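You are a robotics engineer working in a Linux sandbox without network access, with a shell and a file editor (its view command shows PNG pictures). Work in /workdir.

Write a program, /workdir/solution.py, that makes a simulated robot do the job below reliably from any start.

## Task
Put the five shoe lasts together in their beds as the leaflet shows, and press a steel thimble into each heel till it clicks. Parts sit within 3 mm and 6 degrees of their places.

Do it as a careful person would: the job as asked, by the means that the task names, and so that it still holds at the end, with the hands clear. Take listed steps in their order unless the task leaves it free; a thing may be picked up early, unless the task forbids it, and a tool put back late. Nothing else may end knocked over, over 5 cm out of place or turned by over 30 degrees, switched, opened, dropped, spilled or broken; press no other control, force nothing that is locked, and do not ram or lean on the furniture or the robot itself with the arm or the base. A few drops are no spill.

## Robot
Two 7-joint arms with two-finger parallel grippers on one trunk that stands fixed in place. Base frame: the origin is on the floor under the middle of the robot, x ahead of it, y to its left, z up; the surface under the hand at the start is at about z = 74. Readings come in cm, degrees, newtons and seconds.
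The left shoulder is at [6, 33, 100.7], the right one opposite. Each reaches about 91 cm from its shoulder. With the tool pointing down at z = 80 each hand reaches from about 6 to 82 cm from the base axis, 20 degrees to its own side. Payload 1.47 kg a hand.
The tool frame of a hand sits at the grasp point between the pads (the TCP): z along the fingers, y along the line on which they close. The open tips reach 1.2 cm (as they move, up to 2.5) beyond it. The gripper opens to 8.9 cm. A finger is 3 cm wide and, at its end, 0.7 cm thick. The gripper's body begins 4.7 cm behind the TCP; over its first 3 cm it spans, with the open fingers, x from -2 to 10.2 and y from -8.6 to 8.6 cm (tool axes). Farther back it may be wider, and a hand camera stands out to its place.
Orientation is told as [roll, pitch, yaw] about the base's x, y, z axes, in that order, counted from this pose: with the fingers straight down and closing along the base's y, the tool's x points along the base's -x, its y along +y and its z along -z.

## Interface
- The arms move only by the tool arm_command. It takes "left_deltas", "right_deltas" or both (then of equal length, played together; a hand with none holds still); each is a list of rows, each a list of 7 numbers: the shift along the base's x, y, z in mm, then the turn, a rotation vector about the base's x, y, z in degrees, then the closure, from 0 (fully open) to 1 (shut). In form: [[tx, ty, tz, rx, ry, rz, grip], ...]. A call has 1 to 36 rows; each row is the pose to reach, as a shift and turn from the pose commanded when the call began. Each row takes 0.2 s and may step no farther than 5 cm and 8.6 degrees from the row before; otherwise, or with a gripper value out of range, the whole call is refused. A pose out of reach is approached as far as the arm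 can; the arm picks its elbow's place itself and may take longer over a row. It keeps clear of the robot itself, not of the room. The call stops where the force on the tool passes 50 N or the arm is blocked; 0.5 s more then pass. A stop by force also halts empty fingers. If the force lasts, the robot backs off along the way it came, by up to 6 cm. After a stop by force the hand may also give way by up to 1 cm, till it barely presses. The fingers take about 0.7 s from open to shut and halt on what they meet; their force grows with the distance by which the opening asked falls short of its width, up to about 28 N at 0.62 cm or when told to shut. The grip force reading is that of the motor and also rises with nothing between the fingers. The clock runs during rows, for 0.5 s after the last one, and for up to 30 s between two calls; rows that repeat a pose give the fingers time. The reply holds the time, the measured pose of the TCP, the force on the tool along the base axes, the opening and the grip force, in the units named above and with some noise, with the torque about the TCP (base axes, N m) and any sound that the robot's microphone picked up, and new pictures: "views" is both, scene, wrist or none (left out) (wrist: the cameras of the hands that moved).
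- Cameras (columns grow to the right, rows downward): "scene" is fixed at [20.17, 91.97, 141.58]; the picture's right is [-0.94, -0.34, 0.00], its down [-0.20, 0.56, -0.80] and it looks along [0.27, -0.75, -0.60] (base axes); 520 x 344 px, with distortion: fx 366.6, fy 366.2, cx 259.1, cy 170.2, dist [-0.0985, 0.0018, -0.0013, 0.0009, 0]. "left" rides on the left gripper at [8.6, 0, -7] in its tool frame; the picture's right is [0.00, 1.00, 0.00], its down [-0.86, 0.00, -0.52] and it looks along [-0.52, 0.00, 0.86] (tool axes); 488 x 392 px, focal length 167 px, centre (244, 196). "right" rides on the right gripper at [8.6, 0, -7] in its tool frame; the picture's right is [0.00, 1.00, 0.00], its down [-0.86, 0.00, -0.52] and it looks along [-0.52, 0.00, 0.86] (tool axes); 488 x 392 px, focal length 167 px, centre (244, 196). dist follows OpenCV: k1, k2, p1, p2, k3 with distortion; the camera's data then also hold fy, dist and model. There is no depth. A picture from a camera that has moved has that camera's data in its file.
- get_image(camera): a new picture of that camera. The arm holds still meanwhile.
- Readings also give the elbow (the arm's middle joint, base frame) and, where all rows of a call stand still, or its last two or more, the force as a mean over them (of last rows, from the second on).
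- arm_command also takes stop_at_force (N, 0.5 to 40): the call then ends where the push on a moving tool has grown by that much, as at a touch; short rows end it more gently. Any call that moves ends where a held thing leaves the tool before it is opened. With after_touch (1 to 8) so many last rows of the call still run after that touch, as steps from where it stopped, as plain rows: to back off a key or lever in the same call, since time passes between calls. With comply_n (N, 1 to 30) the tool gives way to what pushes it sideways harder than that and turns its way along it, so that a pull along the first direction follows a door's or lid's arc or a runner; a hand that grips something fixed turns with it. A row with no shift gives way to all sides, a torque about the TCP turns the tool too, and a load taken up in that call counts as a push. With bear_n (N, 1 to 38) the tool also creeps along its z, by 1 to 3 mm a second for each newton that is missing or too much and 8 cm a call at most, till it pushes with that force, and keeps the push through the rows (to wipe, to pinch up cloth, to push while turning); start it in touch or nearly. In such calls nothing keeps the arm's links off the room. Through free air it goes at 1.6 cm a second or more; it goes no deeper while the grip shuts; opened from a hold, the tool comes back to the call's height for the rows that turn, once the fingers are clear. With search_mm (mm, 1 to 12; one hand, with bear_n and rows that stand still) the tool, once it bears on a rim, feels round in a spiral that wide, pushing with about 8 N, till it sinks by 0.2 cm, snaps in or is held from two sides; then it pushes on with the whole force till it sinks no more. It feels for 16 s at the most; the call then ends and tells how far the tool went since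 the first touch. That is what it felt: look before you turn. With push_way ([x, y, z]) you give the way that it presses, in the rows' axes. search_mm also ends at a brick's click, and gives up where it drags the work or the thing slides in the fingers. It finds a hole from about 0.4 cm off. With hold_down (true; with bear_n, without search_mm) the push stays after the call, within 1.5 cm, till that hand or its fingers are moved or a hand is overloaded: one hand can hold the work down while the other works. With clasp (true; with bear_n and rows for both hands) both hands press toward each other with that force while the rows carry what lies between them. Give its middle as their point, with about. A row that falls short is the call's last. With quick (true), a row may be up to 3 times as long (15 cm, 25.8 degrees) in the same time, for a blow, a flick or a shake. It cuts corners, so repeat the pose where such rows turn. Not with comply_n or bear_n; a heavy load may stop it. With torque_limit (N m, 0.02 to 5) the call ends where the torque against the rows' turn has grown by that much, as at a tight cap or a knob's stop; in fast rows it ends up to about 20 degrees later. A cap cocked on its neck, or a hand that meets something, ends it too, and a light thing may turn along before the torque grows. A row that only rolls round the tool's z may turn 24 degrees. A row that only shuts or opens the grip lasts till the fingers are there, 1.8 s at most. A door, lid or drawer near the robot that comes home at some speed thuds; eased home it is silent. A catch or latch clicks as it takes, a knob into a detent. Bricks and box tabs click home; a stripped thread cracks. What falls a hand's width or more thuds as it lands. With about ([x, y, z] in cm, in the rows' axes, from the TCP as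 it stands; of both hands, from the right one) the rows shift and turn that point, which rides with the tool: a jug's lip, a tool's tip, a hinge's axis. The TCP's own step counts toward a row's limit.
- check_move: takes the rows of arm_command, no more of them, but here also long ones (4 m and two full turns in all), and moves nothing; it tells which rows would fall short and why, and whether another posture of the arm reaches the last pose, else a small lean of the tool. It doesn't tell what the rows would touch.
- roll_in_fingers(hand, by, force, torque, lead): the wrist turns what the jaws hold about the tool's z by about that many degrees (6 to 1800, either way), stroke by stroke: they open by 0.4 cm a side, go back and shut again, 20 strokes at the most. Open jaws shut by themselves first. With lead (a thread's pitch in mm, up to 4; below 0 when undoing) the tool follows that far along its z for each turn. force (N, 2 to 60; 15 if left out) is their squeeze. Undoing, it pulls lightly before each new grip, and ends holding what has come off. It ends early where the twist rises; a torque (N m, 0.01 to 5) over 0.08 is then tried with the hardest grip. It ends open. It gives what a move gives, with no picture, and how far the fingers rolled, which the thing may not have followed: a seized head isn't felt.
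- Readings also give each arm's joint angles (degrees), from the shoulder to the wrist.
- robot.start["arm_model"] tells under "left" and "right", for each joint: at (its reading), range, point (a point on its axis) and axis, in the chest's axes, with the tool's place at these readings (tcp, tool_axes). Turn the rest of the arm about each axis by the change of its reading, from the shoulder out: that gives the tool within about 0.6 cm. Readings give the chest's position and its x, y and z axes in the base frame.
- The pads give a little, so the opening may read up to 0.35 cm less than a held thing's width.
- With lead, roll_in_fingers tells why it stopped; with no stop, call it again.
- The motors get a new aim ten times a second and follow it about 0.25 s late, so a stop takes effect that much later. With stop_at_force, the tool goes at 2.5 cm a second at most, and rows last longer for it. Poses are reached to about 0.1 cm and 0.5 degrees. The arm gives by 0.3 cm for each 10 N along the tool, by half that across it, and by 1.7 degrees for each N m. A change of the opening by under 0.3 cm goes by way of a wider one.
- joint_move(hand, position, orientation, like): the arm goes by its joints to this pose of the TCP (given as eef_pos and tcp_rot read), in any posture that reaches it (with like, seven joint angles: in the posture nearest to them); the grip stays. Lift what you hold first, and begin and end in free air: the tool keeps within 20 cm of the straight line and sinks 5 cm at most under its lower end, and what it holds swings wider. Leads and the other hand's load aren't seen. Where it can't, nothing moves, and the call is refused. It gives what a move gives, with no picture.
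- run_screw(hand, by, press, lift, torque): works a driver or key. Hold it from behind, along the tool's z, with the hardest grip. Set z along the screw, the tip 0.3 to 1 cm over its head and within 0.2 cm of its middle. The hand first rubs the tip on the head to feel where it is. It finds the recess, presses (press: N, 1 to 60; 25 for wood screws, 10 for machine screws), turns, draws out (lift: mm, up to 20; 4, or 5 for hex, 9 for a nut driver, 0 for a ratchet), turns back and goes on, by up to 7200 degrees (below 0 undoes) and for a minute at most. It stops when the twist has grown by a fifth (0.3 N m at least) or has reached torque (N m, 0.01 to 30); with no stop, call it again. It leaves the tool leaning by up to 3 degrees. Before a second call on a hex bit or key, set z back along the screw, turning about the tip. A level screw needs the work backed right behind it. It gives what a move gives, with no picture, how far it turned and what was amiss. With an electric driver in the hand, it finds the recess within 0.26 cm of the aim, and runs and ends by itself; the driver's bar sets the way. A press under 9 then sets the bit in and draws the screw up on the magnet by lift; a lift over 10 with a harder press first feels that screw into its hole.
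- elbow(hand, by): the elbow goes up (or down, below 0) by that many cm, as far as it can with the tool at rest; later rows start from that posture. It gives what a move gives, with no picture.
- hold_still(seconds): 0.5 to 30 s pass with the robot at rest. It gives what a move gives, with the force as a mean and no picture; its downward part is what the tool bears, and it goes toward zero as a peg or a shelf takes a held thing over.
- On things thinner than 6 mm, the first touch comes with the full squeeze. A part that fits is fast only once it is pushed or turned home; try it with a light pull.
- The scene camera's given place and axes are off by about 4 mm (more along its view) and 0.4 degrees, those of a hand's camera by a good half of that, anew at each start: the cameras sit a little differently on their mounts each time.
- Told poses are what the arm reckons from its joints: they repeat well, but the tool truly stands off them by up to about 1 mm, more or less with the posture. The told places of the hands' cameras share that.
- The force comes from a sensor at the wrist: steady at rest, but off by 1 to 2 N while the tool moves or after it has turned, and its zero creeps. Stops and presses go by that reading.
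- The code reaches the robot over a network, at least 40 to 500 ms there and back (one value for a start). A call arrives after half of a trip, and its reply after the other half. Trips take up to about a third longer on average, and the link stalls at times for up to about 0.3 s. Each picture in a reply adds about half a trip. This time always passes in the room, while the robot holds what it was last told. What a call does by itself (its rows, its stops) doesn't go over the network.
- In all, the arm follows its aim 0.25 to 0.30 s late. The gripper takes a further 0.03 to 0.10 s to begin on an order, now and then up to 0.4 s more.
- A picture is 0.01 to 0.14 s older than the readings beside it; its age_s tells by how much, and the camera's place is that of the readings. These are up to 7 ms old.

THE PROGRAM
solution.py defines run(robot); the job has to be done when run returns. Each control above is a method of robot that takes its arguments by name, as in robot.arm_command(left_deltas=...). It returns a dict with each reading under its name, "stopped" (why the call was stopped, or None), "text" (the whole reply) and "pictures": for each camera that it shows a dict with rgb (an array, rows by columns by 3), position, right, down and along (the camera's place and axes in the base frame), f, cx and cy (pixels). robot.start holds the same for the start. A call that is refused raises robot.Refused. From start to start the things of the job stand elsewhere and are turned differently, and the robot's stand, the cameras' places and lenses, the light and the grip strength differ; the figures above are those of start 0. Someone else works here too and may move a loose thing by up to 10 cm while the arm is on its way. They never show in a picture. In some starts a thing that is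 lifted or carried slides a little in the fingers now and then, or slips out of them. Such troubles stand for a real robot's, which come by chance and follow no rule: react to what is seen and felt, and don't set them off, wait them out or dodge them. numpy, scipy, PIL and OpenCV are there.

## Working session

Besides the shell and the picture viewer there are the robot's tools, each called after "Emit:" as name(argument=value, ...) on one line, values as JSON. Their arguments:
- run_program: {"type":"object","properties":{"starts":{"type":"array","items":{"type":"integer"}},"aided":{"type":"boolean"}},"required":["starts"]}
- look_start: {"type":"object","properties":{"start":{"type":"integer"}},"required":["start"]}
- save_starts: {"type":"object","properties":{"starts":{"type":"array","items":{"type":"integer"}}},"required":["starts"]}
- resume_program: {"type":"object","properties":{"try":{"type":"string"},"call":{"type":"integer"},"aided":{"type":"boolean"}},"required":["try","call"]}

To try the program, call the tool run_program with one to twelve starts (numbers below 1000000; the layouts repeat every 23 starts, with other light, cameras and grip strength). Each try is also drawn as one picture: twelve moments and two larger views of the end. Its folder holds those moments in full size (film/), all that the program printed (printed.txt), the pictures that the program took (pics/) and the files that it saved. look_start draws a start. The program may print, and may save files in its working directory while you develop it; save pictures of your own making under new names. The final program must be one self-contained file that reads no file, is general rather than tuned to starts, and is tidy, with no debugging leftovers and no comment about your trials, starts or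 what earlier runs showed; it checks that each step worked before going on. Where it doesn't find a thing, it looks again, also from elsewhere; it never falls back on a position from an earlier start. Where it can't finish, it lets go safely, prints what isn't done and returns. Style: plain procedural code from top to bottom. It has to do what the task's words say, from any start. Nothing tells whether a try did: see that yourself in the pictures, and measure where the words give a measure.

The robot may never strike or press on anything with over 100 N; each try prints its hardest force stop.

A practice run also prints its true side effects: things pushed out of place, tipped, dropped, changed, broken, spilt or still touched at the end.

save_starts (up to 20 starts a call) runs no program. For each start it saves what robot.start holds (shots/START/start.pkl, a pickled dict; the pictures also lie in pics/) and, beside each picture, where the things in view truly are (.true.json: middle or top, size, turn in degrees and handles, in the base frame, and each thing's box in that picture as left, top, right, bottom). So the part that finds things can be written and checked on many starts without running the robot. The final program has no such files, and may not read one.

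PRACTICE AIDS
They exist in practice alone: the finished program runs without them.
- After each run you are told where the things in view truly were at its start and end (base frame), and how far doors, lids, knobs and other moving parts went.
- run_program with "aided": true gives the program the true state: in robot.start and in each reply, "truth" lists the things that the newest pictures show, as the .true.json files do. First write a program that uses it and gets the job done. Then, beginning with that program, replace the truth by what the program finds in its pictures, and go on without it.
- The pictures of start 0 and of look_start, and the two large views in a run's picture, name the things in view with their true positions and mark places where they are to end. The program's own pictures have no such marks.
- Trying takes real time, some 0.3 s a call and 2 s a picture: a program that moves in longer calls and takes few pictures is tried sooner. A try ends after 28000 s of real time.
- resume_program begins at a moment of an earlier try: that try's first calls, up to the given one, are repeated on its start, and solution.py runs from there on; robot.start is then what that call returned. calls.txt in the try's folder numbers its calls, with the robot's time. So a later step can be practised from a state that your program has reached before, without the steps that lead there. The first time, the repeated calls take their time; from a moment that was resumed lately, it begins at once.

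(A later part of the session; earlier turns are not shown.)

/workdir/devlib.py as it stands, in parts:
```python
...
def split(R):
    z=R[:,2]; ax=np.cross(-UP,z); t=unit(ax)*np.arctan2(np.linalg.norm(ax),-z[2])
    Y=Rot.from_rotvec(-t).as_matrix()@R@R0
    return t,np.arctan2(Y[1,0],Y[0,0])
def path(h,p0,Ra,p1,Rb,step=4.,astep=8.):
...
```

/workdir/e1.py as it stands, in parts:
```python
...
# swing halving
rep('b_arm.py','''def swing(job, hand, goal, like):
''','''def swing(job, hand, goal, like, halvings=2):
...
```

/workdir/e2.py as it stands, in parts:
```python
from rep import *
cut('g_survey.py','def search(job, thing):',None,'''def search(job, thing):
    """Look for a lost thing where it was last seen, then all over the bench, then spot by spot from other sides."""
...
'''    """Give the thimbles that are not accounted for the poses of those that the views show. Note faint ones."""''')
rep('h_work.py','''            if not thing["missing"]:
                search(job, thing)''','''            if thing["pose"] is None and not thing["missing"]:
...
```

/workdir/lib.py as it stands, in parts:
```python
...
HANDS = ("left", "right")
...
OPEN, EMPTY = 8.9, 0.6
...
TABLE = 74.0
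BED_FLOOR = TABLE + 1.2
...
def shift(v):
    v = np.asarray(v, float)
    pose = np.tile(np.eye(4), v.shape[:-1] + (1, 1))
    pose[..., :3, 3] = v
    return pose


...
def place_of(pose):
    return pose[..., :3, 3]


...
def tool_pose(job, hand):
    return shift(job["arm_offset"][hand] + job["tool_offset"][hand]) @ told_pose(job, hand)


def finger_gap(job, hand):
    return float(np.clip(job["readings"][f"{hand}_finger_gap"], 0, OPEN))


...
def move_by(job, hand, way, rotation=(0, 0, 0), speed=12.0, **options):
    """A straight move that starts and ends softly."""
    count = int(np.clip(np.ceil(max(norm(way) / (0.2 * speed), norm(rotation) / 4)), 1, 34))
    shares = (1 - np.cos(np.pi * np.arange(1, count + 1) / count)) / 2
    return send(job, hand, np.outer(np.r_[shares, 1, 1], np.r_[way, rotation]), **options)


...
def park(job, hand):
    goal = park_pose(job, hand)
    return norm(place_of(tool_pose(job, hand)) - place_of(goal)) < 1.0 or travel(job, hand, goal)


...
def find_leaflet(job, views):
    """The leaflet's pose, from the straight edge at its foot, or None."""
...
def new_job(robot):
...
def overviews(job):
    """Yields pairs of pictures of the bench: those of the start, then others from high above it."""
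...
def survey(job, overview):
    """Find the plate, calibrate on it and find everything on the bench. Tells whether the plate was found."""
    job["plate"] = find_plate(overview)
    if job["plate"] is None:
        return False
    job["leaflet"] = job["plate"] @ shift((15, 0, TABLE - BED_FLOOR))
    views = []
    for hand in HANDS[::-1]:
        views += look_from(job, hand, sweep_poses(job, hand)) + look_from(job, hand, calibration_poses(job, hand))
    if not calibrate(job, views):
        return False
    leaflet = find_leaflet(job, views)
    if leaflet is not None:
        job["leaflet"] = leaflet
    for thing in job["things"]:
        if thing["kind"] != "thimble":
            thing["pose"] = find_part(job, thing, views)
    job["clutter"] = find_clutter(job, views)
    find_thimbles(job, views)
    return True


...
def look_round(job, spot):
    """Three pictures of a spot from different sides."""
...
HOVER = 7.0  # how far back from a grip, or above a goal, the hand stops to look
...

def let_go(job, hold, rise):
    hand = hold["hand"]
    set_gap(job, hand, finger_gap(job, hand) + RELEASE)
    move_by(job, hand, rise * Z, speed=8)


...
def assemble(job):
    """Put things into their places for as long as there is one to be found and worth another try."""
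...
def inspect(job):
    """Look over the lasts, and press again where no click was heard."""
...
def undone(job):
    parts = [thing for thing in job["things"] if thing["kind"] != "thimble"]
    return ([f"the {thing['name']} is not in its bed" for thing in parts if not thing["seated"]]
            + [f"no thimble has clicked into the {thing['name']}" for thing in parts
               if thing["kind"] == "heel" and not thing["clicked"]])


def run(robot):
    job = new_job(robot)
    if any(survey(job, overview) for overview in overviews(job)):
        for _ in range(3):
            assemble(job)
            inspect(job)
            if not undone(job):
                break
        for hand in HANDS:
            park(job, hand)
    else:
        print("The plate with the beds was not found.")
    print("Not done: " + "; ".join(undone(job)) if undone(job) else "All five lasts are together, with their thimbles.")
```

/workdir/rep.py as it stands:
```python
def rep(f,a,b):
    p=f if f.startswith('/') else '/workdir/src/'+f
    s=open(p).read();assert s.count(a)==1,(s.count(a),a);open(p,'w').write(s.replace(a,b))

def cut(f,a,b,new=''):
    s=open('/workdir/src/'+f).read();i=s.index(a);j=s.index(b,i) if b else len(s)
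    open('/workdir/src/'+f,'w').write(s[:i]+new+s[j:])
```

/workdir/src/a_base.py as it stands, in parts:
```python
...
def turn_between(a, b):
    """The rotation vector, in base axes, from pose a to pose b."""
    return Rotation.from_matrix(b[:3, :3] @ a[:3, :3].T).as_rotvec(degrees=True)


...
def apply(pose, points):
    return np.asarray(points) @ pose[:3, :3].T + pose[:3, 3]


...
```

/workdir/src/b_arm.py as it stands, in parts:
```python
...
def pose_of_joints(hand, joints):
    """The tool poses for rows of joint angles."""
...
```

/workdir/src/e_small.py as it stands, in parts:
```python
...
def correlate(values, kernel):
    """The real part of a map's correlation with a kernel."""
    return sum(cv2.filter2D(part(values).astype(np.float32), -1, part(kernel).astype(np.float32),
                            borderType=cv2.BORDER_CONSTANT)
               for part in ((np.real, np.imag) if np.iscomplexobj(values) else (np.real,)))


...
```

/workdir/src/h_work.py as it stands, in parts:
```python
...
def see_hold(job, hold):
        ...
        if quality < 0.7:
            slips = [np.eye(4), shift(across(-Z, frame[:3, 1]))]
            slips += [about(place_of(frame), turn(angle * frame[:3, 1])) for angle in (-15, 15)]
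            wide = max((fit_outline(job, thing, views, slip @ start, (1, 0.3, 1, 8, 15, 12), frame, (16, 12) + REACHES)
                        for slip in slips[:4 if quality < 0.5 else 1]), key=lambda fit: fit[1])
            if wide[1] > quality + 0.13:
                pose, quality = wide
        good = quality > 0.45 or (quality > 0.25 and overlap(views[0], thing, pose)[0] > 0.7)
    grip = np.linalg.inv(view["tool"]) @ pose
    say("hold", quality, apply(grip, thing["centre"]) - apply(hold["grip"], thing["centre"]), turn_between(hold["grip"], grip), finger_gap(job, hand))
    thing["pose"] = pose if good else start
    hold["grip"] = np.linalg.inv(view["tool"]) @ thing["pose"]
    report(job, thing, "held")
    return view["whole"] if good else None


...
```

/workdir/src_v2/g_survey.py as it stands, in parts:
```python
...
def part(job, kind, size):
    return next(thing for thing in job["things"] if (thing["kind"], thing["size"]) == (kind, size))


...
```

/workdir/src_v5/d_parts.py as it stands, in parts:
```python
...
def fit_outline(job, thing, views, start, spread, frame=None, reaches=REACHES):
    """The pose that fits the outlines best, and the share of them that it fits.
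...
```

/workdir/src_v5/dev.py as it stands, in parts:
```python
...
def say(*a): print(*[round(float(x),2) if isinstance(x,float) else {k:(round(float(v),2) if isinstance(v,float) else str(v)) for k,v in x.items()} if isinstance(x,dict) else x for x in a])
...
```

```bash
cd /workdir; cat src/d_parts.py; sed -n '74,200p' src/e_small.py; python3 -m pyflakes --version; python3 -m pycodestyle --version
```

```text
# ---------------------------------------------------------------- finding the halves of the lasts

REACHES = (8, 6, 4, 3, 2, 1.5, 1.5)  # pixels within which the rounds of a fit look for edges


def contour(view, thing, pose):
    """Points of the thing (its own frame) along its outline in a picture, their pixels and outward normals."""
    edges, pixels = thing["edges"], project(view, apply(pose, thing["points"]))
    a, b = pixels[edges[:, 0]], pixels[edges[:, 1]]
    facing = np.bincount(edges[:, 2], a[:, 0] * b[:, 1] - a[:, 1] * b[:, 0]) < 0
    rim = edges[facing[edges[:, 2]] & ~facing[edges[:, 3]], :2]
    a, b = pixels[rim[:, 0]], pixels[rim[:, 1]]
    ends = np.cumsum(np.r_[0, norm(b - a)])
    stops = np.arange(0.5, ends[-1], max(2.0, ends[-1] / 250))
    i = np.searchsorted(ends, stops) - 1
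    share = ((stops - ends[i]) / norm(b - a)[i])[:, None]
    points = thing["points"][rim[i, 0]] * (1 - share) + thing["points"][rim[i, 1]] * share
    pixels, normals = project(view, apply(pose, points)), unit(b - a)[i, ::-1] * (-1, 1)
    beside = ((pixels + 0.3 * normals) @ (1, 1j))[:, None]
    outer = abs(np.angle((b @ (1, 1j) - beside) / (a @ (1, 1j) - beside)).sum(1)) < 3
    return points[outer], pixels[outer], normals[outer]


def part_view(job, thing, view):
    """The view with the masks and channels that show this part, blanked where something else may cover it."""
    def channels(image, choosiness):
        tint = chroma(image)
        colour = np.maximum(tint @ axis - choosiness * abs(tint @ (axis[::-1] * (-1, 1))), -3)
        return masked(colour, blind), image.min(2)

    labels, axis = view["labels"], hue_axis(HUES[thing["size"]])
    others = ((labels >= 0) & (labels != WOOD) & (labels != thing["size"])).astype(np.uint8)
    blind = view["hidden"] | (cv2.morphologyEx(others, cv2.MORPH_OPEN, np.ones((3, 3))) > 0)
    mate = other_half(job, thing)
    if latest_pose(mate) is not None:
        blind = blind | silhouette(view, latest_pose(mate), mate["pieces"])
    bench = bench_points(job, 2, TABLE).reshape(-1, 3)
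    unsure = blind | ~silhouette(view, np.eye(4), [bench]) | silhouette(view, job["leaflet"], [LEAFLET])
    light, coarse, own = view["image"] ** 2 / 150, channels(view["image"], 1), (labels == thing["size"]) & ~unsure
    glare = grown(own, 12) & ~own & (coarse[0] > 14)
    return dict(view, unsure=unsure | glare, own=own, glare=glare, coarse=coarse, fine=channels(light, 0),
                dark=masked(-light.max(2), view["hidden"]))


def hole_edges(view, heel, pose, reach):
    """Points round a heel's hole, where the picture shows them, their normals and contrast."""
    points = hole_mouth(heel) + circle(THIMBLE_RADIUS, 0)
    pixels = project(view, apply(pose, points))
    normals = -outline_normals(pixels)
    found, fall = find_edges(view["dark"], pixels, normals, reach)
    return points, found, normals, fall


def outline_edges(job, view, thing, pose, reach):
    """The outline's points that are in sight, where the picture shows them, their normals and contrast."""
    points, pixels, normals = contour(view, thing, pose)
    if len(points) == 0:
        return points, pixels, normals, np.zeros(0)
    colour, brightness = view["coarse" if reach > 2 else "fine"]
    found, fall = find_edges(colour, pixels + 0.4 * normals, normals, reach, brightness)
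    edges = [points, found, normals, fall]
    eye = apply(np.linalg.inv(pose), place_of(view["camera"]))
    if thing["kind"] == "heel" and not thing["plugged"] and unit(eye - hole_mouth(thing))[2] > 0.35:
        edges = [np.concatenate(pair) for pair in zip(edges, hole_edges(view, thing, pose, reach))]
    world = apply(pose, edges[0])
    seen = np.isfinite(edges[3]) & ((world[:, 2] > PLATE_TOP) | (depth_within(job, PLATE_CORNERS, world) < 0))
    return [values[seen] for values in edges]


def fit_outline(job, thing, views, start, spread, frame=None, reaches=REACHES):
    """The pose that fits the outlines best, and the share of them that it fits.

    It may leave the start by about the spread: three shifts and three turns in the given frame."""
    frame = shift(apply(start, thing["centre"])) if frame is None else frame
    local = np.linalg.inv(frame) @ start

    def pose_at(values):
        return frame @ shift(values[:3]) @ turn(values[3:]) @ local

    def misfit(values):
        pose = pose_at(values)
        return np.concatenate([dot(project(view, apply(pose, points)) - found, normals)[fall > 8]
                               for view, (points, found, normals, fall) in zip(views, edges)])

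    values = np.zeros(6)
    for reach in reaches:
        edges = [outline_edges(job, view, thing, pose_at(values), reach) for view in views]
        values = robust_step(misfit, values, spread, reach / 3)
    return pose_at(values), (abs(misfit(values)) < 0.8).sum() / max(sum(len(e[0]) for e in edges), 40)


def overlap(view, thing, pose):
    """How well the silhouette matches the colour patch, and the shift in pixels that would centre it."""
    shape = silhouette(view, pose, thing["pieces"]) & ~view["unsure"]
    both = np.count_nonzero(shape & view["own"])
    if both == 0:
        return 0, np.zeros(2)
    drawn, seen = (cv2.moments(mask.astype(np.uint8), True) for mask in (shape, view["own"]))
    apart = [seen[key] / seen["m00"] - drawn[key] / drawn["m00"] for key in ("m10", "m01")]
    return both / (drawn["m00"] + seen["m00"] - both), np.array(apart)


def patch_at(view, spot):
    """The view cut down to the colour patch that lies at a spot of the bench."""
    corners = project(view, spot + box_corners((-6, -6, -2), (6, 6, 5)))
    left, top = np.clip(corners.min(0), 0, np.subtract(view["own"].shape[::-1], 2)).astype(int)
    right, bottom = np.maximum(corners.max(0), (left + 2, top + 2)).astype(int)
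    cut = dict(view, middle=view["middle"] - (left, top),
               **{key: view[key][top:bottom, left:right] for key in ("labels", "own", "glare", "unsure")})
    _, patches = cv2.connectedComponents((cut["own"] | cut["glare"]).astype(np.uint8))
    core = silhouette(cut, shift(spot), [box_corners((-1, -1, -1), (1, 1, 1))])
    return dict(cut, own=cut["own"] & np.isin(patches, patches[core]))


def best_views(views, spot, count):
    """The views that show a spot most fully and from nearest by."""
    def worth(view):
        pixels = project(view, spot + circle(3, 0, 12))
        return np.mean(sample(view["hidden"].astype(np.float32), pixels[None]) == 0) ** 3 / norm(
            place_of(view["camera"]) - spot)

    return [view for view in sorted(views, key=worth, reverse=True)[:count] if worth(view) > 0.004]


def floor_at(job, spot):
    return PLATE_TOP if depth_within(job, PLATE_CORNERS, at_height(spot[:2], 0)) > 0 else TABLE


def on_floor(job, thing, pose, spot):
    """The pose shifted so that the thing touches bench or plate with its centre over the spot."""
    lift = floor_at(job, spot) - apply(pose, thing["points"])[:, 2].min()
    return shift(at_height((spot - apply(pose, thing["centre"]))[:2], lift)) @ pose


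def resting_pose(job, thing, rest, yaw, spot):
    return on_floor(job, thing, turn(yaw * Z) @ turn_onto(np.array(rest, float), -Z), spot)


def bench_points(job, cell, z, near=None, radius=0):
    """A grid of points at the level z, over the bench or round a spot."""
    low, high = apply(job["plate"], at_height(BENCH_CORNERS, 0)) if near is None else (near - radius, near + radius)
    return at_height(grid(np.arange(low[0], high[0], cell), np.arange(low[1], high[1], cell)), z)


def colour_spots(job, views):
    """The middles of the patches where most views agree on the part's colour, largest first."""
    points = bench_points(job, 0.4, TABLE + 2)
    votes = np.array([sample(masked(view["own"], view["unsure"]), project(view, points)) for view in views])
    count, patches, stats, _ = cv2.connectedComponentsWithStats((mean_seen(votes) > 0.6).astype(np.uint8))
    order = sorted(range(1, count), key=lambda i: -stats[i, cv2.CC_STAT_AREA])
    spots = [points[patches == i].mean(0) for i in order if stats[i, cv2.CC_STAT_AREA] > 25]
    return [spot for spot in spots if ball_clearance([solid(job["leaflet"], LEAFLET)], spot[None], 0) > 0][:4]


def poses_at(job, thing, views, spot, rests):
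    """The likeliest resting poses of a part at a spot."""
    patches = [patch_at(view, spot) for view in views[:3]]
    ranked = []
    for rest, yaw in itertools.product(rests, range(0, 360, 20)):
        pose = resting_pose(job, thing, rest, yaw, spot)
        for patch in patches[1::-1]:
            middle = apply(pose, thing["centre"])
            aim = project(patch, middle) + overlap(patch, thing, pose)[1]
            pose = resting_pose(job, thing, rest, yaw, back_project(patch, aim, middle[2]))
        ranked.append((np.mean([overlap(patch, thing, pose)[0] for patch in patches]), pose))
    return [pose for score, pose in sorted(ranked, key=lambda entry: -entry[0])[:2 + len(rests)] if score > 0.5]


def tilt_of(pose):
    return angle_between(pose[..., :3, 2], Z)


def tipped(thing):
    return tilt_of(thing["pose"]) > 35


def settle_on(job, thing, views, start, level):
    """Fit from a starting pose, level on the bench or freely. Gives the fit's quality and the pose."""
    views = best_views(views, apply(start, thing["centre"]), 4)
    if not views:
        return 0, start
    pose, share = fit_outline(job, thing, views, start, (2, 2, 0.01, 0.01, 0.01, 20) if level else (1, 1, 1, 15, 15, 15))
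    cover = np.mean([overlap(patch_at(view, apply(pose, thing["centre"])), thing, pose)[0] for view in views])
    return np.clip(2 * cover - 0.8, share - 0.25, share), pose


def find_part(job, thing, views):
    """The pose of a part in these views, or None."""
    views = [part_view(job, thing, view) for view in views]
    fits = [(0.6, None)]
    if thing["last_pose"] is not None:
        level = tilt_of(thing["last_pose"]) < 1 and abs(place_of(thing["last_pose"])[2] - TABLE) < 0.3
        for start, level in ((thing["last_pose"], level), (bed_pose(job, thing["size"]), False)):
            quality, pose = settle_on(job, thing, views, start, level)
            fits.append((quality if level or in_its_place(job, thing, pose) else min(quality, 0.3 + quality / 2), pose))
    for rests in (RESTS[thing["kind"]][:1], RESTS[thing["kind"]]):
        if max(quality for quality, _ in fits) > 0.8:
            break
        for spot in colour_spots(job, views):
            nearest = best_views(views, spot, 3)
            for start in poses_at(job, thing, nearest, spot, rests) if nearest else ():
                fits.append(settle_on(job, thing, views, start, len(rests) == 1))
    thing["quality"] = sorted(quality for quality, _ in fits)[::-1]
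    return max(fits, key=lambda fit: fit[0])[1]


    clutter = []
    for outline in cv2.findContours(filled, cv2.RETR_EXTERNAL, cv2.CHAIN_APPROX_NONE)[0]:
        (x, y), size, yaw = cv2.minAreaRect(points[outline[:, 0, 1], outline[:, 0, 0], :2].astype(np.float32))
        if min(size) > 1.8:
            margin, height = (0, BLOCK_HEIGHT) if max(size) > 15 else (0.6, 3.2)
            half = np.divide(size, 2) + margin
            clutter.append(solid(shift((x, y, TABLE)) @ turn(yaw * Z), box_corners((*-half, 0), (*half, height))))
    return clutter


def thimble_scores(views, floor_points):
    """Yields how much each grid point looks like a standing thimble, and like one lying along each heading."""
    plane = kernel_plane(3, norm(floor_points[1, 0] - floor_points[0, 0]))
    ring = mean_kernel((abs(plane) > 0.25) & (abs(plane) < FLANGE_RADIUS + 0.1)) * np.exp(2j * np.angle(plane))
    edges, _, coloured = fused_maps(views, floor_points + THIMBLE_LENGTH * Z)
    yield None, 2.2 * correlate(edges, ring) - correlate(coloured, mean_kernel(abs(plane) < 0.7)) - 0.5
    edges, sheen, coloured = fused_maps(views, floor_points + (THIMBLE_RADIUS + 0.2) * Z)
    for heading in range(0, 180, 10):
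        spin = np.exp(1j * np.radians(heading))
        along, aside = (plane / spin).real, (plane / spin).imag
        zones = ((0, 1.2, 0, 0.35), (0, 1, 0.8, 0.2), (0, 1, -0.8, 0.2), (1.8, 0.3, 0, 0.35), (-1.8, 0.3, 0, 0.35))
        zones = [mean_kernel((abs(along - x) < length) & (abs(aside - y) < width)) for x, length, y, width in zones]
        middle, left, right, front, back = (correlate(sheen, zone) for zone in zones)
        ridge = np.minimum(middle - np.maximum(left, right), 2 * (middle - (front + back) / 2))
        grain = correlate(edges, -mean_kernel((abs(along) < 1.2) & (abs(aside) < 0.7)) * spin ** 2)
        yield heading, 2 * np.sqrt(np.clip(ridge, 0, 0.4)) * grain - 2 * correlate(coloured, zones[0])


def thimble_guesses(job, views, near=None, radius=0):
    """Scores and rough poses of what look like loose thimbles, best first."""
    model, guesses = new_thing("thimble"), []
    solids = obstacles(job, None, [thing for thing in job["things"] if thing["kind"] == "thimble"])
    for floor in (TABLE, PLATE_TOP - 0.2):
        points = bench_points(job, 0.125, floor, near, radius)
        on_plate = depth_within(job, PLATE_CORNERS, points) > 0
        usable = (on_plate == (floor > TABLE)) & (depth_within(job, BENCH_CORNERS, points) > 0)
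        if not usable.any():
            continue
        left, top, width, height = cv2.boundingRect(grown(usable, 20).astype(np.uint8))
        points, usable = (values[top:top + height, left:left + width] for values in (points, usable))
        headings, scores = zip(*thimble_scores(views, points))
        best = np.max(scores, 0) * usable
        for row, column in np.argwhere((best > 0.35) & (best == cv2.dilate(best, np.ones((15, 15))))):
            heading = headings[np.argmax([score[row, column] for score in scores])]
            pose = resting_pose(job, model, RESTS["thimble"][heading is not None], heading or 0, points[row, column])
            if ball_clearance(solids, apply(pose, model["centre"])[None], 0) > 0.1:
                guesses.append((best[row, column], pose))
    return sorted(guesses, key=lambda guess: -guess[0])


def thimble_marks(view, thing, pose):
    """Points and normals of a thimble's outline, and of the rims of the end that faces the camera."""
    points, _, normals = contour(view, thing, pose)
    eye = apply(np.linalg.inv(pose), place_of(view["camera"]))
    rims = [circle(THIMBLE_RADIUS, 0, 16)] if unit(eye)[2] < -0.4 else []
    if unit(eye - THIMBLE_LENGTH * Z)[2] > 0.4:
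        rims = [circle(FLANGE_RADIUS, THIMBLE_LENGTH), circle(BORE_RADIUS, THIMBLE_LENGTH, 16)]
    return np.concatenate([points] + rims), np.concatenate(
        [normals] + [outline_normals(project(view, apply(pose, rim))) for rim in rims])


def edge_clarity(view, thing, pose, poses):
    """For each of the poses near a pose, how clear an edge lies on each of a thimble's marks; and their bearings."""
    if "slopes" not in view:
        level = cv2.GaussianBlur(np.log(view["image"] + 20), (0, 0), 0.6)
        level = np.dstack([level.mean(2), 2 * (level[..., 2] - level[..., 1])])
        view["slopes"] = np.dstack(np.gradient(level, axis=(1, 0)))
    points, normals = thimble_marks(view, thing, pose)
    seen = sample(masked(view["slopes"], view["hidden"][..., None]), project(view, apply_each(poses, points)))
    square, whole = norm(seen[..., :2] * normals[:, :1] + seen[..., 2:] * normals[:, 1:]) ** 2, dot(seen, seen)
    foot, top = project(view, apply(pose, [0 * Z, THIMBLE_LENGTH * Z])) @ (1, -1j)
    return ((1.5 * square - 0.5 * whole) / (whole + 0.04 * np.sqrt(whole) + 1e-9),
            np.angle(normals @ (1, 1j) * (top - foot), deg=True))


def fit_thimble(thing, views, start, freedoms, frame=None):
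    """The pose near the start with the clearest edges on the thimble's marks, and their clarity from 0 to 1.

    Each freedom is the largest change (shifts and turns in the given frame) to try along one direction."""
    frame = shift(apply(start, thing["centre"])) if frame is None else frame
    values, pose, clarity = np.zeros(6), start, 0
    for scale, count in ((1, 15), (0.2, 7), (0.06, 7)):
        tries = grid(*[np.linspace(-scale, scale, count)] * len(freedoms)).reshape(-1, len(freedoms))
        tries = values + tries @ np.array(freedoms, float)
        poses = frame @ shift(tries[:, :3]) @ turn(tries[:, 3:]) @ np.linalg.inv(frame) @ start
        scores = mean_seen(np.concatenate([edge_clarity(view, thing, pose, poses)[0] for view in views], 1), 1)
        values, pose, clarity = tries[scores.argmax()], poses[scores.argmax()], scores.max()
    return pose, clarity


def faintest_side(thing, views, pose):
    """The clarity of the faintest of a thimble's four sides. Strips and shadows, which have no ends, get little."""
    clarity, bearings = (np.hstack(column) for column in zip(*[edge_clarity(view, thing, pose, pose[None])
                                                               for view in views]))
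    return min(mean_seen(clarity[0, np.cos(np.radians(bearings - side)) > 0.8]) for side in (0, 90, 180, 270))


def refine_thimble(job, thing, views, rough, margin=0.0):
    """A resting thimble's pose and the fit's clarity. Its ends are swapped if that fits better by the margin."""
    spot = apply(rough, thing["centre"])
    heading = angle_about(X, rough[:3, 2] * (1, 1, 0), Z)
    if abs(tilt_of(rough) - 90) < 45:
        starts, freedoms = ((1, heading), (1, heading + 180)), np.diag([0.6, 0.6, 0, 0, 0, 20])[[0, 1, 5]]
    else:
        starts = ((0, 0), (2, 0)) if tilt_of(rough) < 90 else ((2, 0), (0, 0))
        freedoms = np.diag([0.5, 0.5, 0, 0, 0, 0])[:2]
    fits = [fit_thimble(thing, views, resting_pose(job, thing, RESTS["thimble"][rest], yaw, spot), freedoms)
            for rest, yaw in starts]
    thing["quality"] = [fit[1] for fit in fits]
    return fits[int(fits[1][1] > fits[0][1] + margin)]
python3.13: No module named pyflakes
python3.13: No module named pycodestyle
```

```bash
cd /workdir; cat > /tmp/p.py <<'E'
from rep import *
rep('g_survey.py','''    job["leaflet"] = job["plate"] @ shift((15, 0, TABLE - BED_FLOOR))
''','''    job["leaflet"] = job["plate"] @ shift((15, 0, TABLE - BED_FLOOR))  # till it is found, keep off all behind the plate
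''')
rep('g_survey.py','''    if leaflet is not None:
''','''    if leaflet is None:
        leaflet = find_leaflet(job, views + look_round(job, place_of(job["leaflet"])))
    if leaflet is not None:
''')
cut('h_work.py','def run(robot):',None,'''def clear_hands(job):
    """Set down whatever is still held, and take both hands out of the way."""
    for hand in HANDS:
        if job["closure"][hand] == 1 and finger_gap(job, hand) > EMPTY:
            move_by(job, hand, (TABLE - place_of(tool_pose(job, hand))[2]) * Z, speed=1, stop_at_force=4)
            let_go(job, hand, HOVER)
    for hand in HANDS:
        park(job, hand)


def run(robot):
    job = new_job(robot)
    if not any(survey(job, overview) for overview in overviews(job)):
        print("Nothing is done: the plate with the beds was not found.")
        return
    for _ in range(3):
        try:
            assemble(job)
            inspect(job)
        except robot.Refused as refusal:
            print(f"A move was refused: {refusal}")
        clear_hands(job)
        if not undone(job):
            print("All five lasts are together in their beds, each with its thimble clicked in.")
            return
    print("Not done: " + "; ".join(undone(job)))
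''')
rep('h_work.py','''def let_go(job, hold, rise):
    hand = hold["hand"]
''','''def let_go(job, hand, rise):
''')
s=open('src/h_work.py').read().replace('let_go(job, hold, ','let_go(job, hold["hand"], ');open('src/h_work.py','w').write(s)
E
python3 -c "import sys;sys.path.insert(0,'.');exec(open('/tmp/p.py').read())"
cat > final.py <<'E'
"""strip the development calls from lib.py -> final_solution.py, and lint it"""
import ast,os,re,builtins
os.system('cat src/[a-z]_*.py > lib.py')
L=[l for l in open('lib.py').read().split('\n') if not re.match(r'\s*(if least > 0: )?(say|report)\(|\s*thing\["quality"\] =',l)]
s='\n'.join(L).rstrip('\n')+'\n';open('final_solution.py','w').write(s);tree=ast.parse(s)
for i,l in enumerate(s.split('\n'),1):
    if len(l)>120 or l!=l.rstrip(): print('LONG',i,len(l),l)
loads=[n.id for n in ast.walk(tree) if isinstance(n,ast.Name) and isinstance(n.ctx,ast.Load)]
top=[n.name for n in tree.body if isinstance(n,ast.FunctionDef)]+[m.id for n in tree.body if isinstance(n,ast.Assign) for t in n.targets for m in ast.walk(t) if isinstance(m,ast.Name)]
print('unused',[t for t in top if t not in loads],'dups',{t for t in top if top.count(t)>1})
for f in tree.body:
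    if isinstance(f,ast.FunctionDef):
        st={n.id for n in ast.walk(f) if isinstance(n,ast.Name) and isinstance(n.ctx,ast.Store)}|{a.arg for a in ast.walk(f) if isinstance(a,ast.arg)}|{n.name for n in ast.walk(f) if isinstance(n,(ast.FunctionDef,ast.ExceptHandler)) and n is not f and n.name}
        ld={n.id for n in ast.walk(f) if isinstance(n,ast.Name) and isinstance(n.ctx,ast.Load)}
        if st-ld-{'_'}: print('unused in',f.name,st-ld-{'_'})
        if st&set(top): print('shadows in',f.name,st&set(top))
        u=ld-st-set(top)-set(dir(builtins))-{'np','cv2','itertools','CubicSpline','gaussian_filter1d','Rotation'}
        if u: print('UNDEFINED in',f.name,u)
keys=re.findall(r'"([a-z_]+)"',s);print('once',[k for k in set(keys) if keys.count(k)==1]);print(s.count('\n'),'lines')
E
python3 final.py
```

```text
LONG 492 121             poses = pose_of_joints(hand, np.concatenate([np.linspace(a, b, 50) for a, b in zip(stations, stations[1:])]))
LONG 959 121     pose, share = fit_outline(job, thing, views, start, (2, 2, 0.01, 0.01, 0.01, 20) if level else (1, 1, 1, 15, 15, 15))
LONG 1459 122         return (view["own"] | (view["coarse"][0] > 14))[sure].mean() if sure.sum() > max(300, shape.sum() / 2) else np.nan
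unused ['run'] dups set()
shadows in correlate {'part'}
unused in see_hold {'grip'}
once ['ij', 'along', 'rgb', 'cy', 'stopped', 'click', 'clock', 'fine', 'whole', 'down', 'natural', 'position', 'heard', 'name', 'f', 'dark', 'cx', 'snap']
2080 lines
```

```bash
cd /workdir; cat > /tmp/p.py <<'E'
from rep import *
rep('b_arm.py','''            poses = pose_of_joints(hand, np.concatenate([np.linspace(a, b, 50) for a, b in zip(stations, stations[1:])]))
''','''            legs = [np.linspace(a, b, 50) for a, b in zip(stations, stations[1:])]
            poses = pose_of_joints(hand, np.concatenate(legs))
''')
rep('d_parts.py','''    pose, share = fit_outline(job, thing, views, start, (2, 2, 0.01, 0.01, 0.01, 20) if level else (1, 1, 1, 15, 15, 15))
''','''    spread = (2, 2, 0.01, 0.01, 0.01, 20) if level else (1, 1, 1, 15, 15, 15)
    pose, share = fit_outline(job, thing, views, start, spread)
''')
rep('g_survey.py','''        return (view["own"] | (view["coarse"][0] > 14))[sure].mean() if sure.sum() > max(300, shape.sum() / 2) else np.nan
''','''        coloured = view["own"] | (view["coarse"][0] > 14)
        return coloured[sure].mean() if sure.sum() > max(300, shape.sum() / 2) else np.nan
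''')
rep('e_small.py','''    return sum(cv2.filter2D(part(values).astype(np.float32), -1, part(kernel).astype(np.float32),
                            borderType=cv2.BORDER_CONSTANT)
               for part in''','''    return sum(cv2.filter2D(share(values).astype(np.float32), -1, share(kernel).astype(np.float32),
                            borderType=cv2.BORDER_CONSTANT)
               for share in''')
rep('h_work.py','''    grip = np.linalg.inv(view["tool"]) @ pose
    say("hold", quality, apply(grip, thing["centre"]) - apply(hold["grip"], thing["centre"]), turn_between(hold["grip"], grip), finger_gap(job, hand))
''','''    say("hold", quality, apply(grip := np.linalg.inv(view["tool"]) @ pose, thing["centre"]) - apply(hold["grip"], thing["centre"]), turn_between(hold["grip"], grip), finger_gap(job, hand))
''')
E
python3 -c "import sys;sys.path.insert(0,'.');exec(open('/tmp/p.py').read())"; python3 final.py; sh mk.sh; python3 -c "import solution"
```

```text
unused ['run'] dups set()
once ['dark', 'fine', 'whole', 'rgb', 'cx', 'heard', 'name', 'snap', 'position', 'clock', 'cy', 'stopped', 'down', 'ij', 'along', 'click', 'f', 'natural']
2082 lines
```

Emit:
run_program(starts=[65,46,48,49,51,57,60,62,64,66,67,47])

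```text
start 65: the program ran to its end; ended at 763 s after 418 calls; force stops 0; side effects: none; picture: runs/030_start65/film.png
truly, at the start (base frame, cm): yellow last forepart middle [60.4, 43.2, 76.7], turned 89.0 degrees; yellow last heel middle [60.4, -30.0, 76.8], turned -40.0 degrees; green last forepart middle [29.3, 23.1, 76.7], turned 18.0 degrees; green last heel middle [69.6, -24.6, 76.8], turned -72.0 degrees; orange last forepart middle [34.7, 38.4, 76.7], turned 38.0 degrees; orange last heel middle [34.1, -43.7, 76.8], turned 138.0 degrees; blue last forepart middle [54.4, 21.6, 76.7], turned -24.0 degrees; blue last heel middle [32.2, -27.0, 76.8], turned 28.0 degrees; red last forepart middle [41.9, 25.1, 76.7], turned -113.0 degrees; red last heel middle [54.7, -47.3, 76.8], turned 89.0 degrees; steel thimble middle [42.2, 13.3, 75.4], turned -121.0 degrees; steel thimble middle [37.4, -15.3, 75.4], turned 15.0 degrees; steel thimble middle [31.1, 10.2, 75.4], turned 15.0 degrees; steel thimble middle [45.9, -30.8, 75.4], turned 171.0 degrees; steel thimble middle [41.3, -29.9, 75.4], turned -13.0 degrees; thimble block middle [32.5, -7.0, 74.8], turned -90.0 degrees
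truly, at the end (base frame, cm): yellow last forepart middle [50.8, 7.8, 77.9], turned -90.0 degrees; yellow last heel middle [44.0, 7.9, 78.0], turned -90.0 degrees; green last forepart middle [51.3, 0.4, 77.9], turned -90.0 degrees; green last heel middle [44.2, 0.4, 78.0], turned -90.0 degrees; orange last forepart middle [51.8, -7.0, 77.9], turned -90.0 degrees; orange last heel middle [44.4, -6.9, 78.0], turned -90.0 degrees; blue last forepart middle [52.4, -14.4, 77.9], turned -89.0 degrees; blue last heel middle [44.6, -14.4, 78.0], turned -89.0 degrees; red last forepart middle [52.9, -21.7, 77.9], turned -90.0 degrees; red last heel middle [44.8, -21.6, 78.0], turned -90.0 degrees; steel thimble middle [43.6, 7.8, 79.7], turned 104.0 degrees; steel thimble middle [43.7, -7.0, 79.7], turned 164.0 degrees; steel thimble middle [43.7, 0.3, 79.7], turned 15.0 degrees; steel thimble middle [43.9, -21.7, 79.7], turned 42.0 degrees; steel thimble middle [43.8, -14.5, 79.7], turned 19.0 degrees; cream jar middle [34.5, 49.5, 75.5], turned -90.0 degrees
                                                                                                                                                                                                                                                                                                                                                                                                                                                                                                                                                                                                                                                                                                                                                                                                                                                                                                                                                                                                                                                                                                                                                                                                                                                                                                                                                                              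                                                                                                                                                                                                                                                                                                                                                                                                                                                                                                                                                                                                                                                                                                                                                                                                                                                                                                                                                                                                                                                                                                                                                             
RESULT [] [1, 1, 1, 1, 1, 1, 1, 1, 1, 1, 1, 1, 1, 1, 1]

start 46: the program ran to its end; ended at 680 s after 430 calls; force stops 0; side effects: none; picture: runs/030_start46/film.png
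truly, at the start (base frame, cm): yellow last forepart middle [74.2, 13.6, 76.7], turned -166.0 degrees; yellow last heel middle [64.8, -33.2, 76.8], turned 83.0 degrees; green last forepart middle [41.8, 48.5, 76.7], turned -148.0 degrees; green last heel middle [44.4, -25.2, 76.8], turned 121.0 degrees; orange last forepart middle [64.1, 49.5, 76.7], turned 71.0 degrees; orange last heel middle [80.5, -32.3, 76.8], turned 159.0 degrees; blue last forepart middle [57.4, 27.6, 76.7], turned -168.0 degrees; blue last heel middle [67.4, -21.8, 76.8], turned -171.0 degrees; red last forepart middle [60.2, 38.5, 76.7], turned -79.0 degrees; red last heel middle [53.8, -24.2, 76.8], turned 83.0 degrees; steel thimble middle [38.8, -1.5, 74.7], turned 96.0 degrees; steel thimble middle [39.2, 32.2, 75.4], turned 155.0 degrees; steel thimble middle [37.4, -6.0, 75.4], turned -29.0 degrees; steel thimble middle [40.2, 26.3, 75.4], turned -5.0 degrees; steel thimble middle [42.1, 15.9, 75.4], turned 168.0 degrees; thimble block middle [43.7, -2.5, 74.8], turned -88.0 degrees
truly, at the end (base frame, cm): yellow last forepart middle [60.9, 17.8, 77.9], turned -89.0 degrees; yellow last heel middle [54.1, 17.8, 78.0], turned -90.0 degrees; green last forepart middle [61.4, 10.4, 77.9], turned -90.0 degrees; green last heel middle [54.3, 10.5, 78.0], turned -90.0 degrees; orange last forepart middle [61.8, 3.1, 77.9], turned -89.0 degrees; orange last heel middle [54.4, 3.0, 78.0], turned -89.0 degrees; blue last forepart middle [62.4, -4.4, 77.9], turned -90.0 degrees; blue last heel middle [54.6, -4.3, 78.0], turned -90.0 degrees; red last forepart middle [62.9, -11.8, 77.9], turned -90.0 degrees; red last heel middle [54.8, -11.7, 78.0], turned -90.0 degrees; steel thimble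 middle [53.8, -11.8, 79.7], turned -85.0 degrees; steel thimble middle [53.8, 17.7, 79.7], turned -75.0 degrees; steel thimble middle [53.8, -4.4, 79.7], turned -61.0 degrees; steel thimble middle [53.8, 10.4, 79.7], turned -165.0 degrees; steel thimble middle [53.7, 2.9, 79.7], turned -164.0 degrees; cream jar middle [44.5, 59.5, 75.5], turned -90.0 degrees
                                                                                                                                                                                                                                                                                                                                                                                                                                                                                                                                                                                                                                                                                                                                                                                                                                                                                                                                                                                                                                                                                                                                                                                                                                                                                                                                                                                                                                                                                                                                                                                                                                                                                                                                                                                                                                                                                                                                                                                                                                                                                                                      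                                                                                                                                                                                                                                                                                                                                                                                                                     
RESULT [] [1, 1, 1, 1, 1, 1, 1, 1, 1, 1, 1, 1, 1, 1, 2]

start 48: the program ran to its end; ended at 773 s after 479 calls; force stops 0; side effects: none; picture: runs/030_start48/film.png
truly, at the start (base frame, cm): yellow last forepart middle [66.8, 37.2, 76.7], turned 124.0 degrees; yellow last heel middle [79.2, -5.2, 76.8], turned 139.0 degrees; green last forepart middle [50.8, 23.2, 76.7], turned -81.0 degrees; green last heel middle [70.4, -30.7, 76.8], turned 63.0 degrees; orange last forepart middle [55.5, 42.1, 76.7], turned -159.0 degrees; orange last heel middle [58.1, -28.3, 76.8], turned -8.0 degrees; blue last forepart middle [66.1, 24.2, 76.7], turned -74.0 degrees; blue last heel middle [80.8, -32.8, 76.8], turned 123.0 degrees; red last forepart middle [41.6, 34.8, 76.7], turned 72.0 degrees; red last heel middle [55.8, -40.1, 76.8], turned 96.0 degrees; steel thimble middle [74.7, 10.5, 75.4], turned 57.0 degrees; steel thimble middle [49.1, 16.4, 75.4], turned 131.0 degrees; steel thimble middle [79.2, 14.6, 75.4], turned 11.0 degrees; steel thimble middle [41.9, 0.2, 75.4], turned -58.0 degrees; steel thimble middle [42.5, -20.5, 75.4], turned -106.0 degrees; thimble block middle [47.5, -2.0, 74.8], turned -90.0 degrees
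truly, at the end (base frame, cm): yellow last forepart middle [66.0, 12.8, 77.9], turned -90.0 degrees; yellow last heel middle [59.2, 12.9, 78.0], turned -90.0 degrees; green last forepart middle [66.4, 5.5, 77.9], turned -90.0 degrees; green last heel middle [59.4, 5.6, 78.0], turned -90.0 degrees; orange last forepart middle [66.9, -1.9, 77.9], turned -91.0 degrees; orange last heel middle [59.5, -1.7, 78.0], turned -91.0 degrees; blue last forepart middle [67.3, -9.3, 77.9], turned -89.0 degrees; blue last heel middle [59.6, -9.4, 78.0], turned -89.0 degrees; red last forepart middle [67.9, -16.8, 77.9], turned -90.0 degrees; red last heel middle [59.8, -16.7, 78.0], turned -90.0 degrees; steel thimble middle [58.8, -1.8, 79.7], turned -157.0 degrees; steel thimble middle [58.9, 12.8, 79.7], turned 136.0 degrees; steel thimble middle [58.9, 5.5, 79.7], turned -8.0 degrees; steel thimble middle [58.8, -9.5, 79.7], turned -41.0 degrees; steel thimble middle [58.9, -16.8, 79.7], turned -16.0 degrees
                                                                                                                                                                                                                                                                                                                                                                                                                                                                                                                                                                                                                                                                                                                                                                                                                                                                                                                                                                                                                                                                                                                                                                                                                                                                                                                                                                                                                                      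                                                                                                                                                                                                                                                                                                                                                                                                                                                                                                                                                                                                                                                                                                                                                                                                                                                                                                                                                                                                                                                                                                     
RESULT [] [2, 1, 1, 1, 3, 2, 1, 1, 1, 1, 1, 1, 1, 1, 1]

start 49: the program ran to its end; ended at 784 s after 455 calls; force stops 0; side effects: none; picture: runs/030_start49/film.png
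truly, at the start (base frame, cm): yellow last forepart middle [74.9, 53.3, 76.7], turned -78.0 degrees; yellow last heel middle [85.5, -1.5, 76.8], turned -27.0 degrees; green last forepart middle [54.0, 32.5, 76.7], turned -108.0 degrees; green last heel middle [49.1, -9.8, 76.8], turned -17.0 degrees; orange last forepart middle [59.5, 45.5, 76.7], turned 90.0 degrees; orange last heel middle [54.8, -18.9, 76.8], turned 21.0 degrees; blue last forepart middle [68.8, 34.9, 76.7], turned 2.0 degrees; blue last heel middle [73.0, -16.1, 76.8], turned 130.0 degrees; red last forepart middle [83.1, 39.3, 76.7], turned 86.0 degrees; red last heel middle [75.8, -27.2, 76.8], turned 18.0 degrees; steel thimble middle [47.8, 1.6, 75.4], turned 70.0 degrees; steel thimble middle [83.2, 6.5, 75.4], turned -175.0 degrees; steel thimble middle [45.7, 19.5, 75.4], turned -166.0 degrees; steel thimble middle [48.6, 26.0, 75.4], turned -95.0 degrees; steel thimble middle [47.2, 8.1, 75.4], turned -16.0 degrees; thimble block middle [52.5, 8.0, 74.8], turned -90.0 degrees
truly, at the end (base frame, cm): yellow last forepart middle [71.0, 22.8, 77.9], turned -90.0 degrees; yellow last heel middle [64.2, 22.9, 78.0], turned -90.0 degrees; green last forepart middle [71.4, 15.4, 77.9], turned -90.0 degrees; green last heel middle [64.3, 15.4, 78.0], turned -90.0 degrees; orange last forepart middle [71.8, 8.0, 77.9], turned -90.0 degrees; orange last heel middle [64.4, 8.1, 78.0], turned -90.0 degrees; blue last forepart middle [72.4, 0.6, 77.9], turned -90.0 degrees; blue last heel middle [64.6, 0.7, 78.0], turned -90.0 degrees; red last forepart middle [72.8, -6.8, 77.9], turned -90.0 degrees; red last heel middle [64.7, -6.6, 78.0], turned -90.0 degrees; steel thimble middle [63.9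, 0.6, 79.7], turned -173.0 degrees; steel thimble middle [63.8, 15.3, 79.7], turned -112.0 degrees; steel thimble middle [63.7, 8.0, 79.7], turned -45.0 degrees
                                                                                                                                                                                                                                                                                                                                                                                                                                                                                                                                                                                                                                                                                                                                                                                                                                                                                                                                                                                                                                                                                                                                                                                                                                                                                                                                                                                                                                                                                                                                                                                                                                                                                                                                                                                                                                                                                                                                                                                                                                                                                                                                                                                                                                                                                                                              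                                                                                                                                                                                                             
RESULT [] [1, 1, 1, 1, 2, 2, 1, 1, 1, 1, 1, 1, 1, 1, 1]

start 51: the program ran to its end; ended at 914 s after 547 calls; force stops 0; side effects: none; picture: runs/030_start51/film.png
truly, at the start (base frame, cm): yellow last forepart middle [76.6, 47.6, 76.7], turned -52.0 degrees; yellow last heel middle [53.6, -13.7, 76.8], turned -149.0 degrees; green last forepart middle [54.9, 27.7, 76.7], turned -132.0 degrees; green last heel middle [89.3, -17.1, 76.8], turned -115.0 degrees; orange last forepart middle [53.5, 51.5, 76.7], turned 172.0 degrees; orange last heel middle [83.5, -3.8, 76.8], turned 118.0 degrees; blue last forepart middle [77.3, 34.4, 76.7], turned -46.0 degrees; blue last heel middle [66.1, -18.0, 76.8], turned -21.0 degrees; red last forepart middle [53.1, 39.8, 76.7], turned -105.0 degrees; red last heel middle [71.2, -31.0, 76.8], turned -125.0 degrees; steel thimble middle [83.4, 15.1, 75.4], turned 56.0 degrees; steel thimble middle [63.0, 33.6, 75.4], turned 173.0 degrees; steel thimble middle [46.8, 0.5, 75.4], turned -108.0 degrees; steel thimble middle [56.6, 14.6, 74.7], turned 78.0 degrees; steel thimble middle [47.0, 20.2, 75.4], turned -3.0 degrees; thimble block middle [52.5, 8.0, 74.8], turned -90.0 degrees
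truly, at the end (base frame, cm): yellow last forepart middle [70.9, 22.8, 77.9], turned -90.0 degrees; yellow last heel middle [64.1, 23.0, 78.0], turned -91.0 degrees; green last forepart middle [71.4, 15.4, 77.9], turned -89.0 degrees; green last heel middle [64.3, 15.4, 78.0], turned -89.0 degrees; orange last forepart middle [71.9, 8.1, 77.9], turned -90.0 degrees; orange last heel middle [64.5, 8.2, 78.0], turned -90.0 degrees; blue last forepart middle [72.3, 0.6, 77.9], turned -90.0 degrees; blue last heel middle [64.6, 0.8, 78.0], turned -90.0 degrees; red last forepart middle [72.8, -6.7, 77.9], turned -90.0 degrees; red last heel middle [64.7, -6.6, 78.0], turned -89.0 degrees; steel thimble middle [63.8, 8.1, 79.7], turned 64.0 degrees; steel thimble middle [63.7, 22.9, 79.7], turned -30.0 degrees; steel thimble middle [63.8, 15.3, 79.7], turned 31.0 degrees
                                                                                                                                                                                                                                                                                                                                                                                                                                                                                                                                                                                                                                                                                                                                                                                                                                                                                                                                                                                                                                                                                                                                                                                                                                                                                                                                                                                                                                                                                                                                                                           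                                                                                                                                                                                                                                                                                                                                                                                                                                                                                                                                                                                                                                                                                                                                                                                                                                                                                                                                                                
RESULT [] [1, 1, 1, 1, 2, 1, 2, 3, 1, 1, 1, 1, 1, 1, 4]

start 57: the program ran to its end; ended at 1134 s after 648 calls; force stops 0; side effects: none; picture: runs/030_start57/film.png
truly, at the start (base frame, cm): yellow last forepart middle [77.7, 26.1, 76.7], turned 168.0 degrees; yellow last heel middle [69.8, -21.5, 76.8], turned -7.0 degrees; green last forepart middle [54.8, 32.9, 76.7], turned 14.0 degrees; green last heel middle [58.8, -27.5, 76.8], turned 90.0 degrees; orange last forepart middle [54.4, 53.1, 76.7], turned 96.0 degrees; orange last heel middle [79.7, 4.3, 76.8], turned 172.0 degrees; blue last forepart middle [71.3, 39.0, 76.7], turned -85.0 degrees; blue last heel middle [79.3, -20.8, 76.8], turned -51.0 degrees; red last forepart middle [53.9, 43.4, 76.7], turned -93.0 degrees; red last heel middle [75.6, -30.7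, 76.8], turned -142.0 degrees; steel thimble middle [46.6, 26.4, 75.4], turned 17.0 degrees; steel thimble middle [44.5, 39.0, 75.4], turned 150.0 degrees; steel thimble middle [51.4, 7.2, 75.4], turned 63.0 degrees; steel thimble middle [72.8, -14.0, 75.4], turned 51.0 degrees; thimble block middle [47.5, 8.0, 74.8], turned -90.0 degrees
truly, at the end (base frame, cm): yellow last forepart middle [65.9, 22.8, 77.9], turned -90.0 degrees; yellow last heel middle [59.1, 22.9, 78.0], turned -90.0 degrees; green last forepart middle [66.4, 15.4, 77.9], turned -89.0 degrees; green last heel middle [59.3, 15.4, 78.0], turned -89.0 degrees; orange last forepart middle [66.9, 8.0, 77.9], turned -90.0 degrees; orange last heel middle [59.4, 8.1, 78.0], turned -89.0 degrees; blue last forepart middle [67.4, 0.6, 77.9], turned -90.0 degrees; blue last heel middle [59.6, 0.8, 78.0], turned -91.0 degrees; red last forepart middle [67.7, -6.8, 77.9], turned -90.0 degrees; red last heel middle [59.6, -6.6, 78.0], turned -91.0 degrees; steel thimble middle [58.8, 15.3, 79.7], turned 19.0 degrees; steel thimble middle [58.8, 22.8, 79.7], turned 105.0 degrees; steel thimble middle [58.7, 7.9, 79.7], turned 66.0 degrees
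                                                                                                                                                                                                                                                                                                                                                                                                                                                                                                                                                                                                                                                                                                                                                                                                                                                                                                                                                                                                                                                                                                                                                                                                                                                                                                                                                                                                                                                                                                                                                                                                                                                                                                                                                                                                                                                                                                                                                                                                                                                                                                                                                                                                                                                                                                                                                                                                                                                                                                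                                           
RESULT [] [3, 1, 1, 3, 1, 1, 1, 5, 1, 1, 1, 1, 3, 1, 1]

start 60: the program ran to its end; ended at 804 s after 430 calls; force stops 0; side effects: none; picture: runs/030_start60/film.png
truly, at the start (base frame, cm): yellow last forepart middle [66.0, 28.7, 76.7], turned -7.0 degrees; yellow last heel middle [79.6, -26.1, 76.8], turned 23.0 degrees; green last forepart middle [44.7, 13.7, 76.7], turned -175.0 degrees; green last heel middle [64.8, -32.9, 76.8], turned -88.0 degrees; orange last forepart middle [49.7, 35.8, 76.7], turned -94.0 degrees; orange last heel middle [72.2, -43.9, 76.8], turned 14.0 degrees; blue last forepart middle [66.1, 19.0, 76.7], turned 85.0 degrees; blue last heel middle [55.9, -45.0, 76.8], turned -111.0 degrees; red last forepart middle [49.9, 25.0, 76.7], turned -88.0 degrees; red last heel middle [51.5, -34.5, 76.8], turned -139.0 degrees; steel thimble middle [37.5, 34.3, 75.4], turned 150.0 degrees; steel thimble middle [46.6, -1.2, 75.4], turned 159.0 degrees; steel thimble middle [38.8, 11.5, 75.4], turned -38.0 degrees; steel thimble middle [44.8, -33.2, 75.4], turned -167.0 degrees; steel thimble middle [45.3, -41.5, 75.4], turned 159.0 degrees; thimble block middle [42.5, -7.0, 74.8], turned -90.0 degrees
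truly, at the end (base frame, cm): yellow last forepart middle [61.0, 7.8, 77.9], turned -90.0 degrees; yellow last heel middle [54.2, 7.9, 78.0], turned -89.0 degrees; green last forepart middle [61.4, 0.5, 77.9], turned -89.0 degrees; green last heel middle [54.3, 0.5, 78.0], turned -89.0 degrees; orange last forepart middle [61.8, -7.0, 77.9], turned -90.0 degrees; orange last heel middle [54.4, -6.9, 78.0], turned -90.0 degrees; blue last forepart middle [62.3, -14.3, 77.9], turned -90.0 degrees; blue last heel middle [54.5, -14.3, 78.0], turned -89.0 degrees; red last forepart middle [62.8, -21.8, 77.9], turned -90.0 degrees; red last heel middle [54.7, -21.6, 78.0], turned -90.0 degrees; steel thimble middle [53.8, 7.8, 79.7], turned 167.0 degrees; steel thimble middle [53.8, -7.0, 79.7], turned 166.0 degrees; steel thimble middle [53.8, 0.4, 79.7], turned -30.0 degrees; steel thimble middle [53.7, -14.4, 79.7], turned -178.0 degrees; steel thimble middle [53.8, -21.7, 79.7], turned 112.0 degrees; cream jar middle [44.5, 49.5, 75.5], turned -90.0 degrees
truly, parts that move: pink box left front ear turns from 90 (shut) to 0 (open) degrees: 0 at the start, 0 to 0 on the way, 0 at the end
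                                                                                                                                                                                                                                                                                                                                                                                                                                                                                                                                                                                                                                                                                                                                                                                                                                                                                                                                                                                                                                                                                                                                                                                                                                                                                                                                                                                                                                                                                                                                                                                                                                                                                                                                                                                                                                                                                                                                                                                                                                                                                                                                                                                                                                                                                                                                                                                                                                                                                                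                                           
RESULT [] [1, 1, 1, 1, 1, 2, 1, 1, 1, 1, 1, 1, 1, 1, 1]

start 62: the program ran to its end; ended at 696 s after 451 calls; force stops 0; side effects: none; picture: runs/030_start62/film.png
truly, at the start (base frame, cm): yellow last forepart middle [76.6, 40.1, 76.7], turned 119.0 degrees; yellow last heel middle [42.7, -18.8, 76.8], turned -177.0 degrees; green last forepart middle [42.0, 24.2, 76.7], turned -162.0 degrees; green last heel middle [70.4, -35.5, 76.8], turned -70.0 degrees; orange last forepart middle [55.3, 47.8, 76.7], turned 60.0 degrees; orange last heel middle [50.0, -32.3, 76.8], turned 175.0 degrees; blue last forepart middle [69.7, 27.8, 76.7], turned -81.0 degrees; blue last heel middle [73.5, -8.6, 76.8], turned -12.0 degrees; red last forepart middle [48.4, 36.3, 76.7], turned -93.0 degrees; red last heel middle [41.7, -37.2, 76.8], turned 51.0 degrees; steel thimble middle [38.1, 11.8, 75.4], turned -88.0 degrees; steel thimble middle [46.1, 13.6, 74.7], turned 85.0 degrees; steel thimble middle [36.1, 0.6, 75.4], turned -146.0 degrees; steel thimble middle [64.2, -24.7, 75.4], turned -102.0 degrees; steel thimble middle [36.7, 8.4, 75.4], turned -85.0 degrees; thimble block middle [42.5, 3.0, 74.8], turned -90.0 degrees
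truly, at the end (base frame, cm): yellow last forepart middle [60.8, 17.8, 77.9], turned -90.0 degrees; yellow last heel middle [54.1, 18.0, 78.0], turned -90.0 degrees; green last forepart middle [61.2, 10.4, 77.9], turned -90.0 degrees; green last heel middle [54.1, 10.6, 78.0], turned -91.0 degrees; orange last forepart middle [61.8, 3.0, 77.9], turned -89.0 degrees; orange last heel middle [54.3, 3.0, 78.0], turned -89.0 degrees; blue last forepart middle [62.3, -4.4, 77.9], turned -90.0 degrees; blue last heel middle [54.6, -4.3, 78.0], turned -90.0 degrees; red last forepart middle [62.9, -11.8, 77.9], turned -90.0 degrees; red last heel middle [54.8, -11.6, 78.0], turned -90.0 degrees; steel thimble middle [53.8, -11.7, 79.7], turned 118.0 degrees; steel thimble middle [53.7, 2.9, 79.7], turned -132.0 degrees; steel thimble middle [53.8, -4.4, 79.7], turned 131.0 degrees; cream jar middle [44.5, 59.5, 75.5], turned -90.0 degrees
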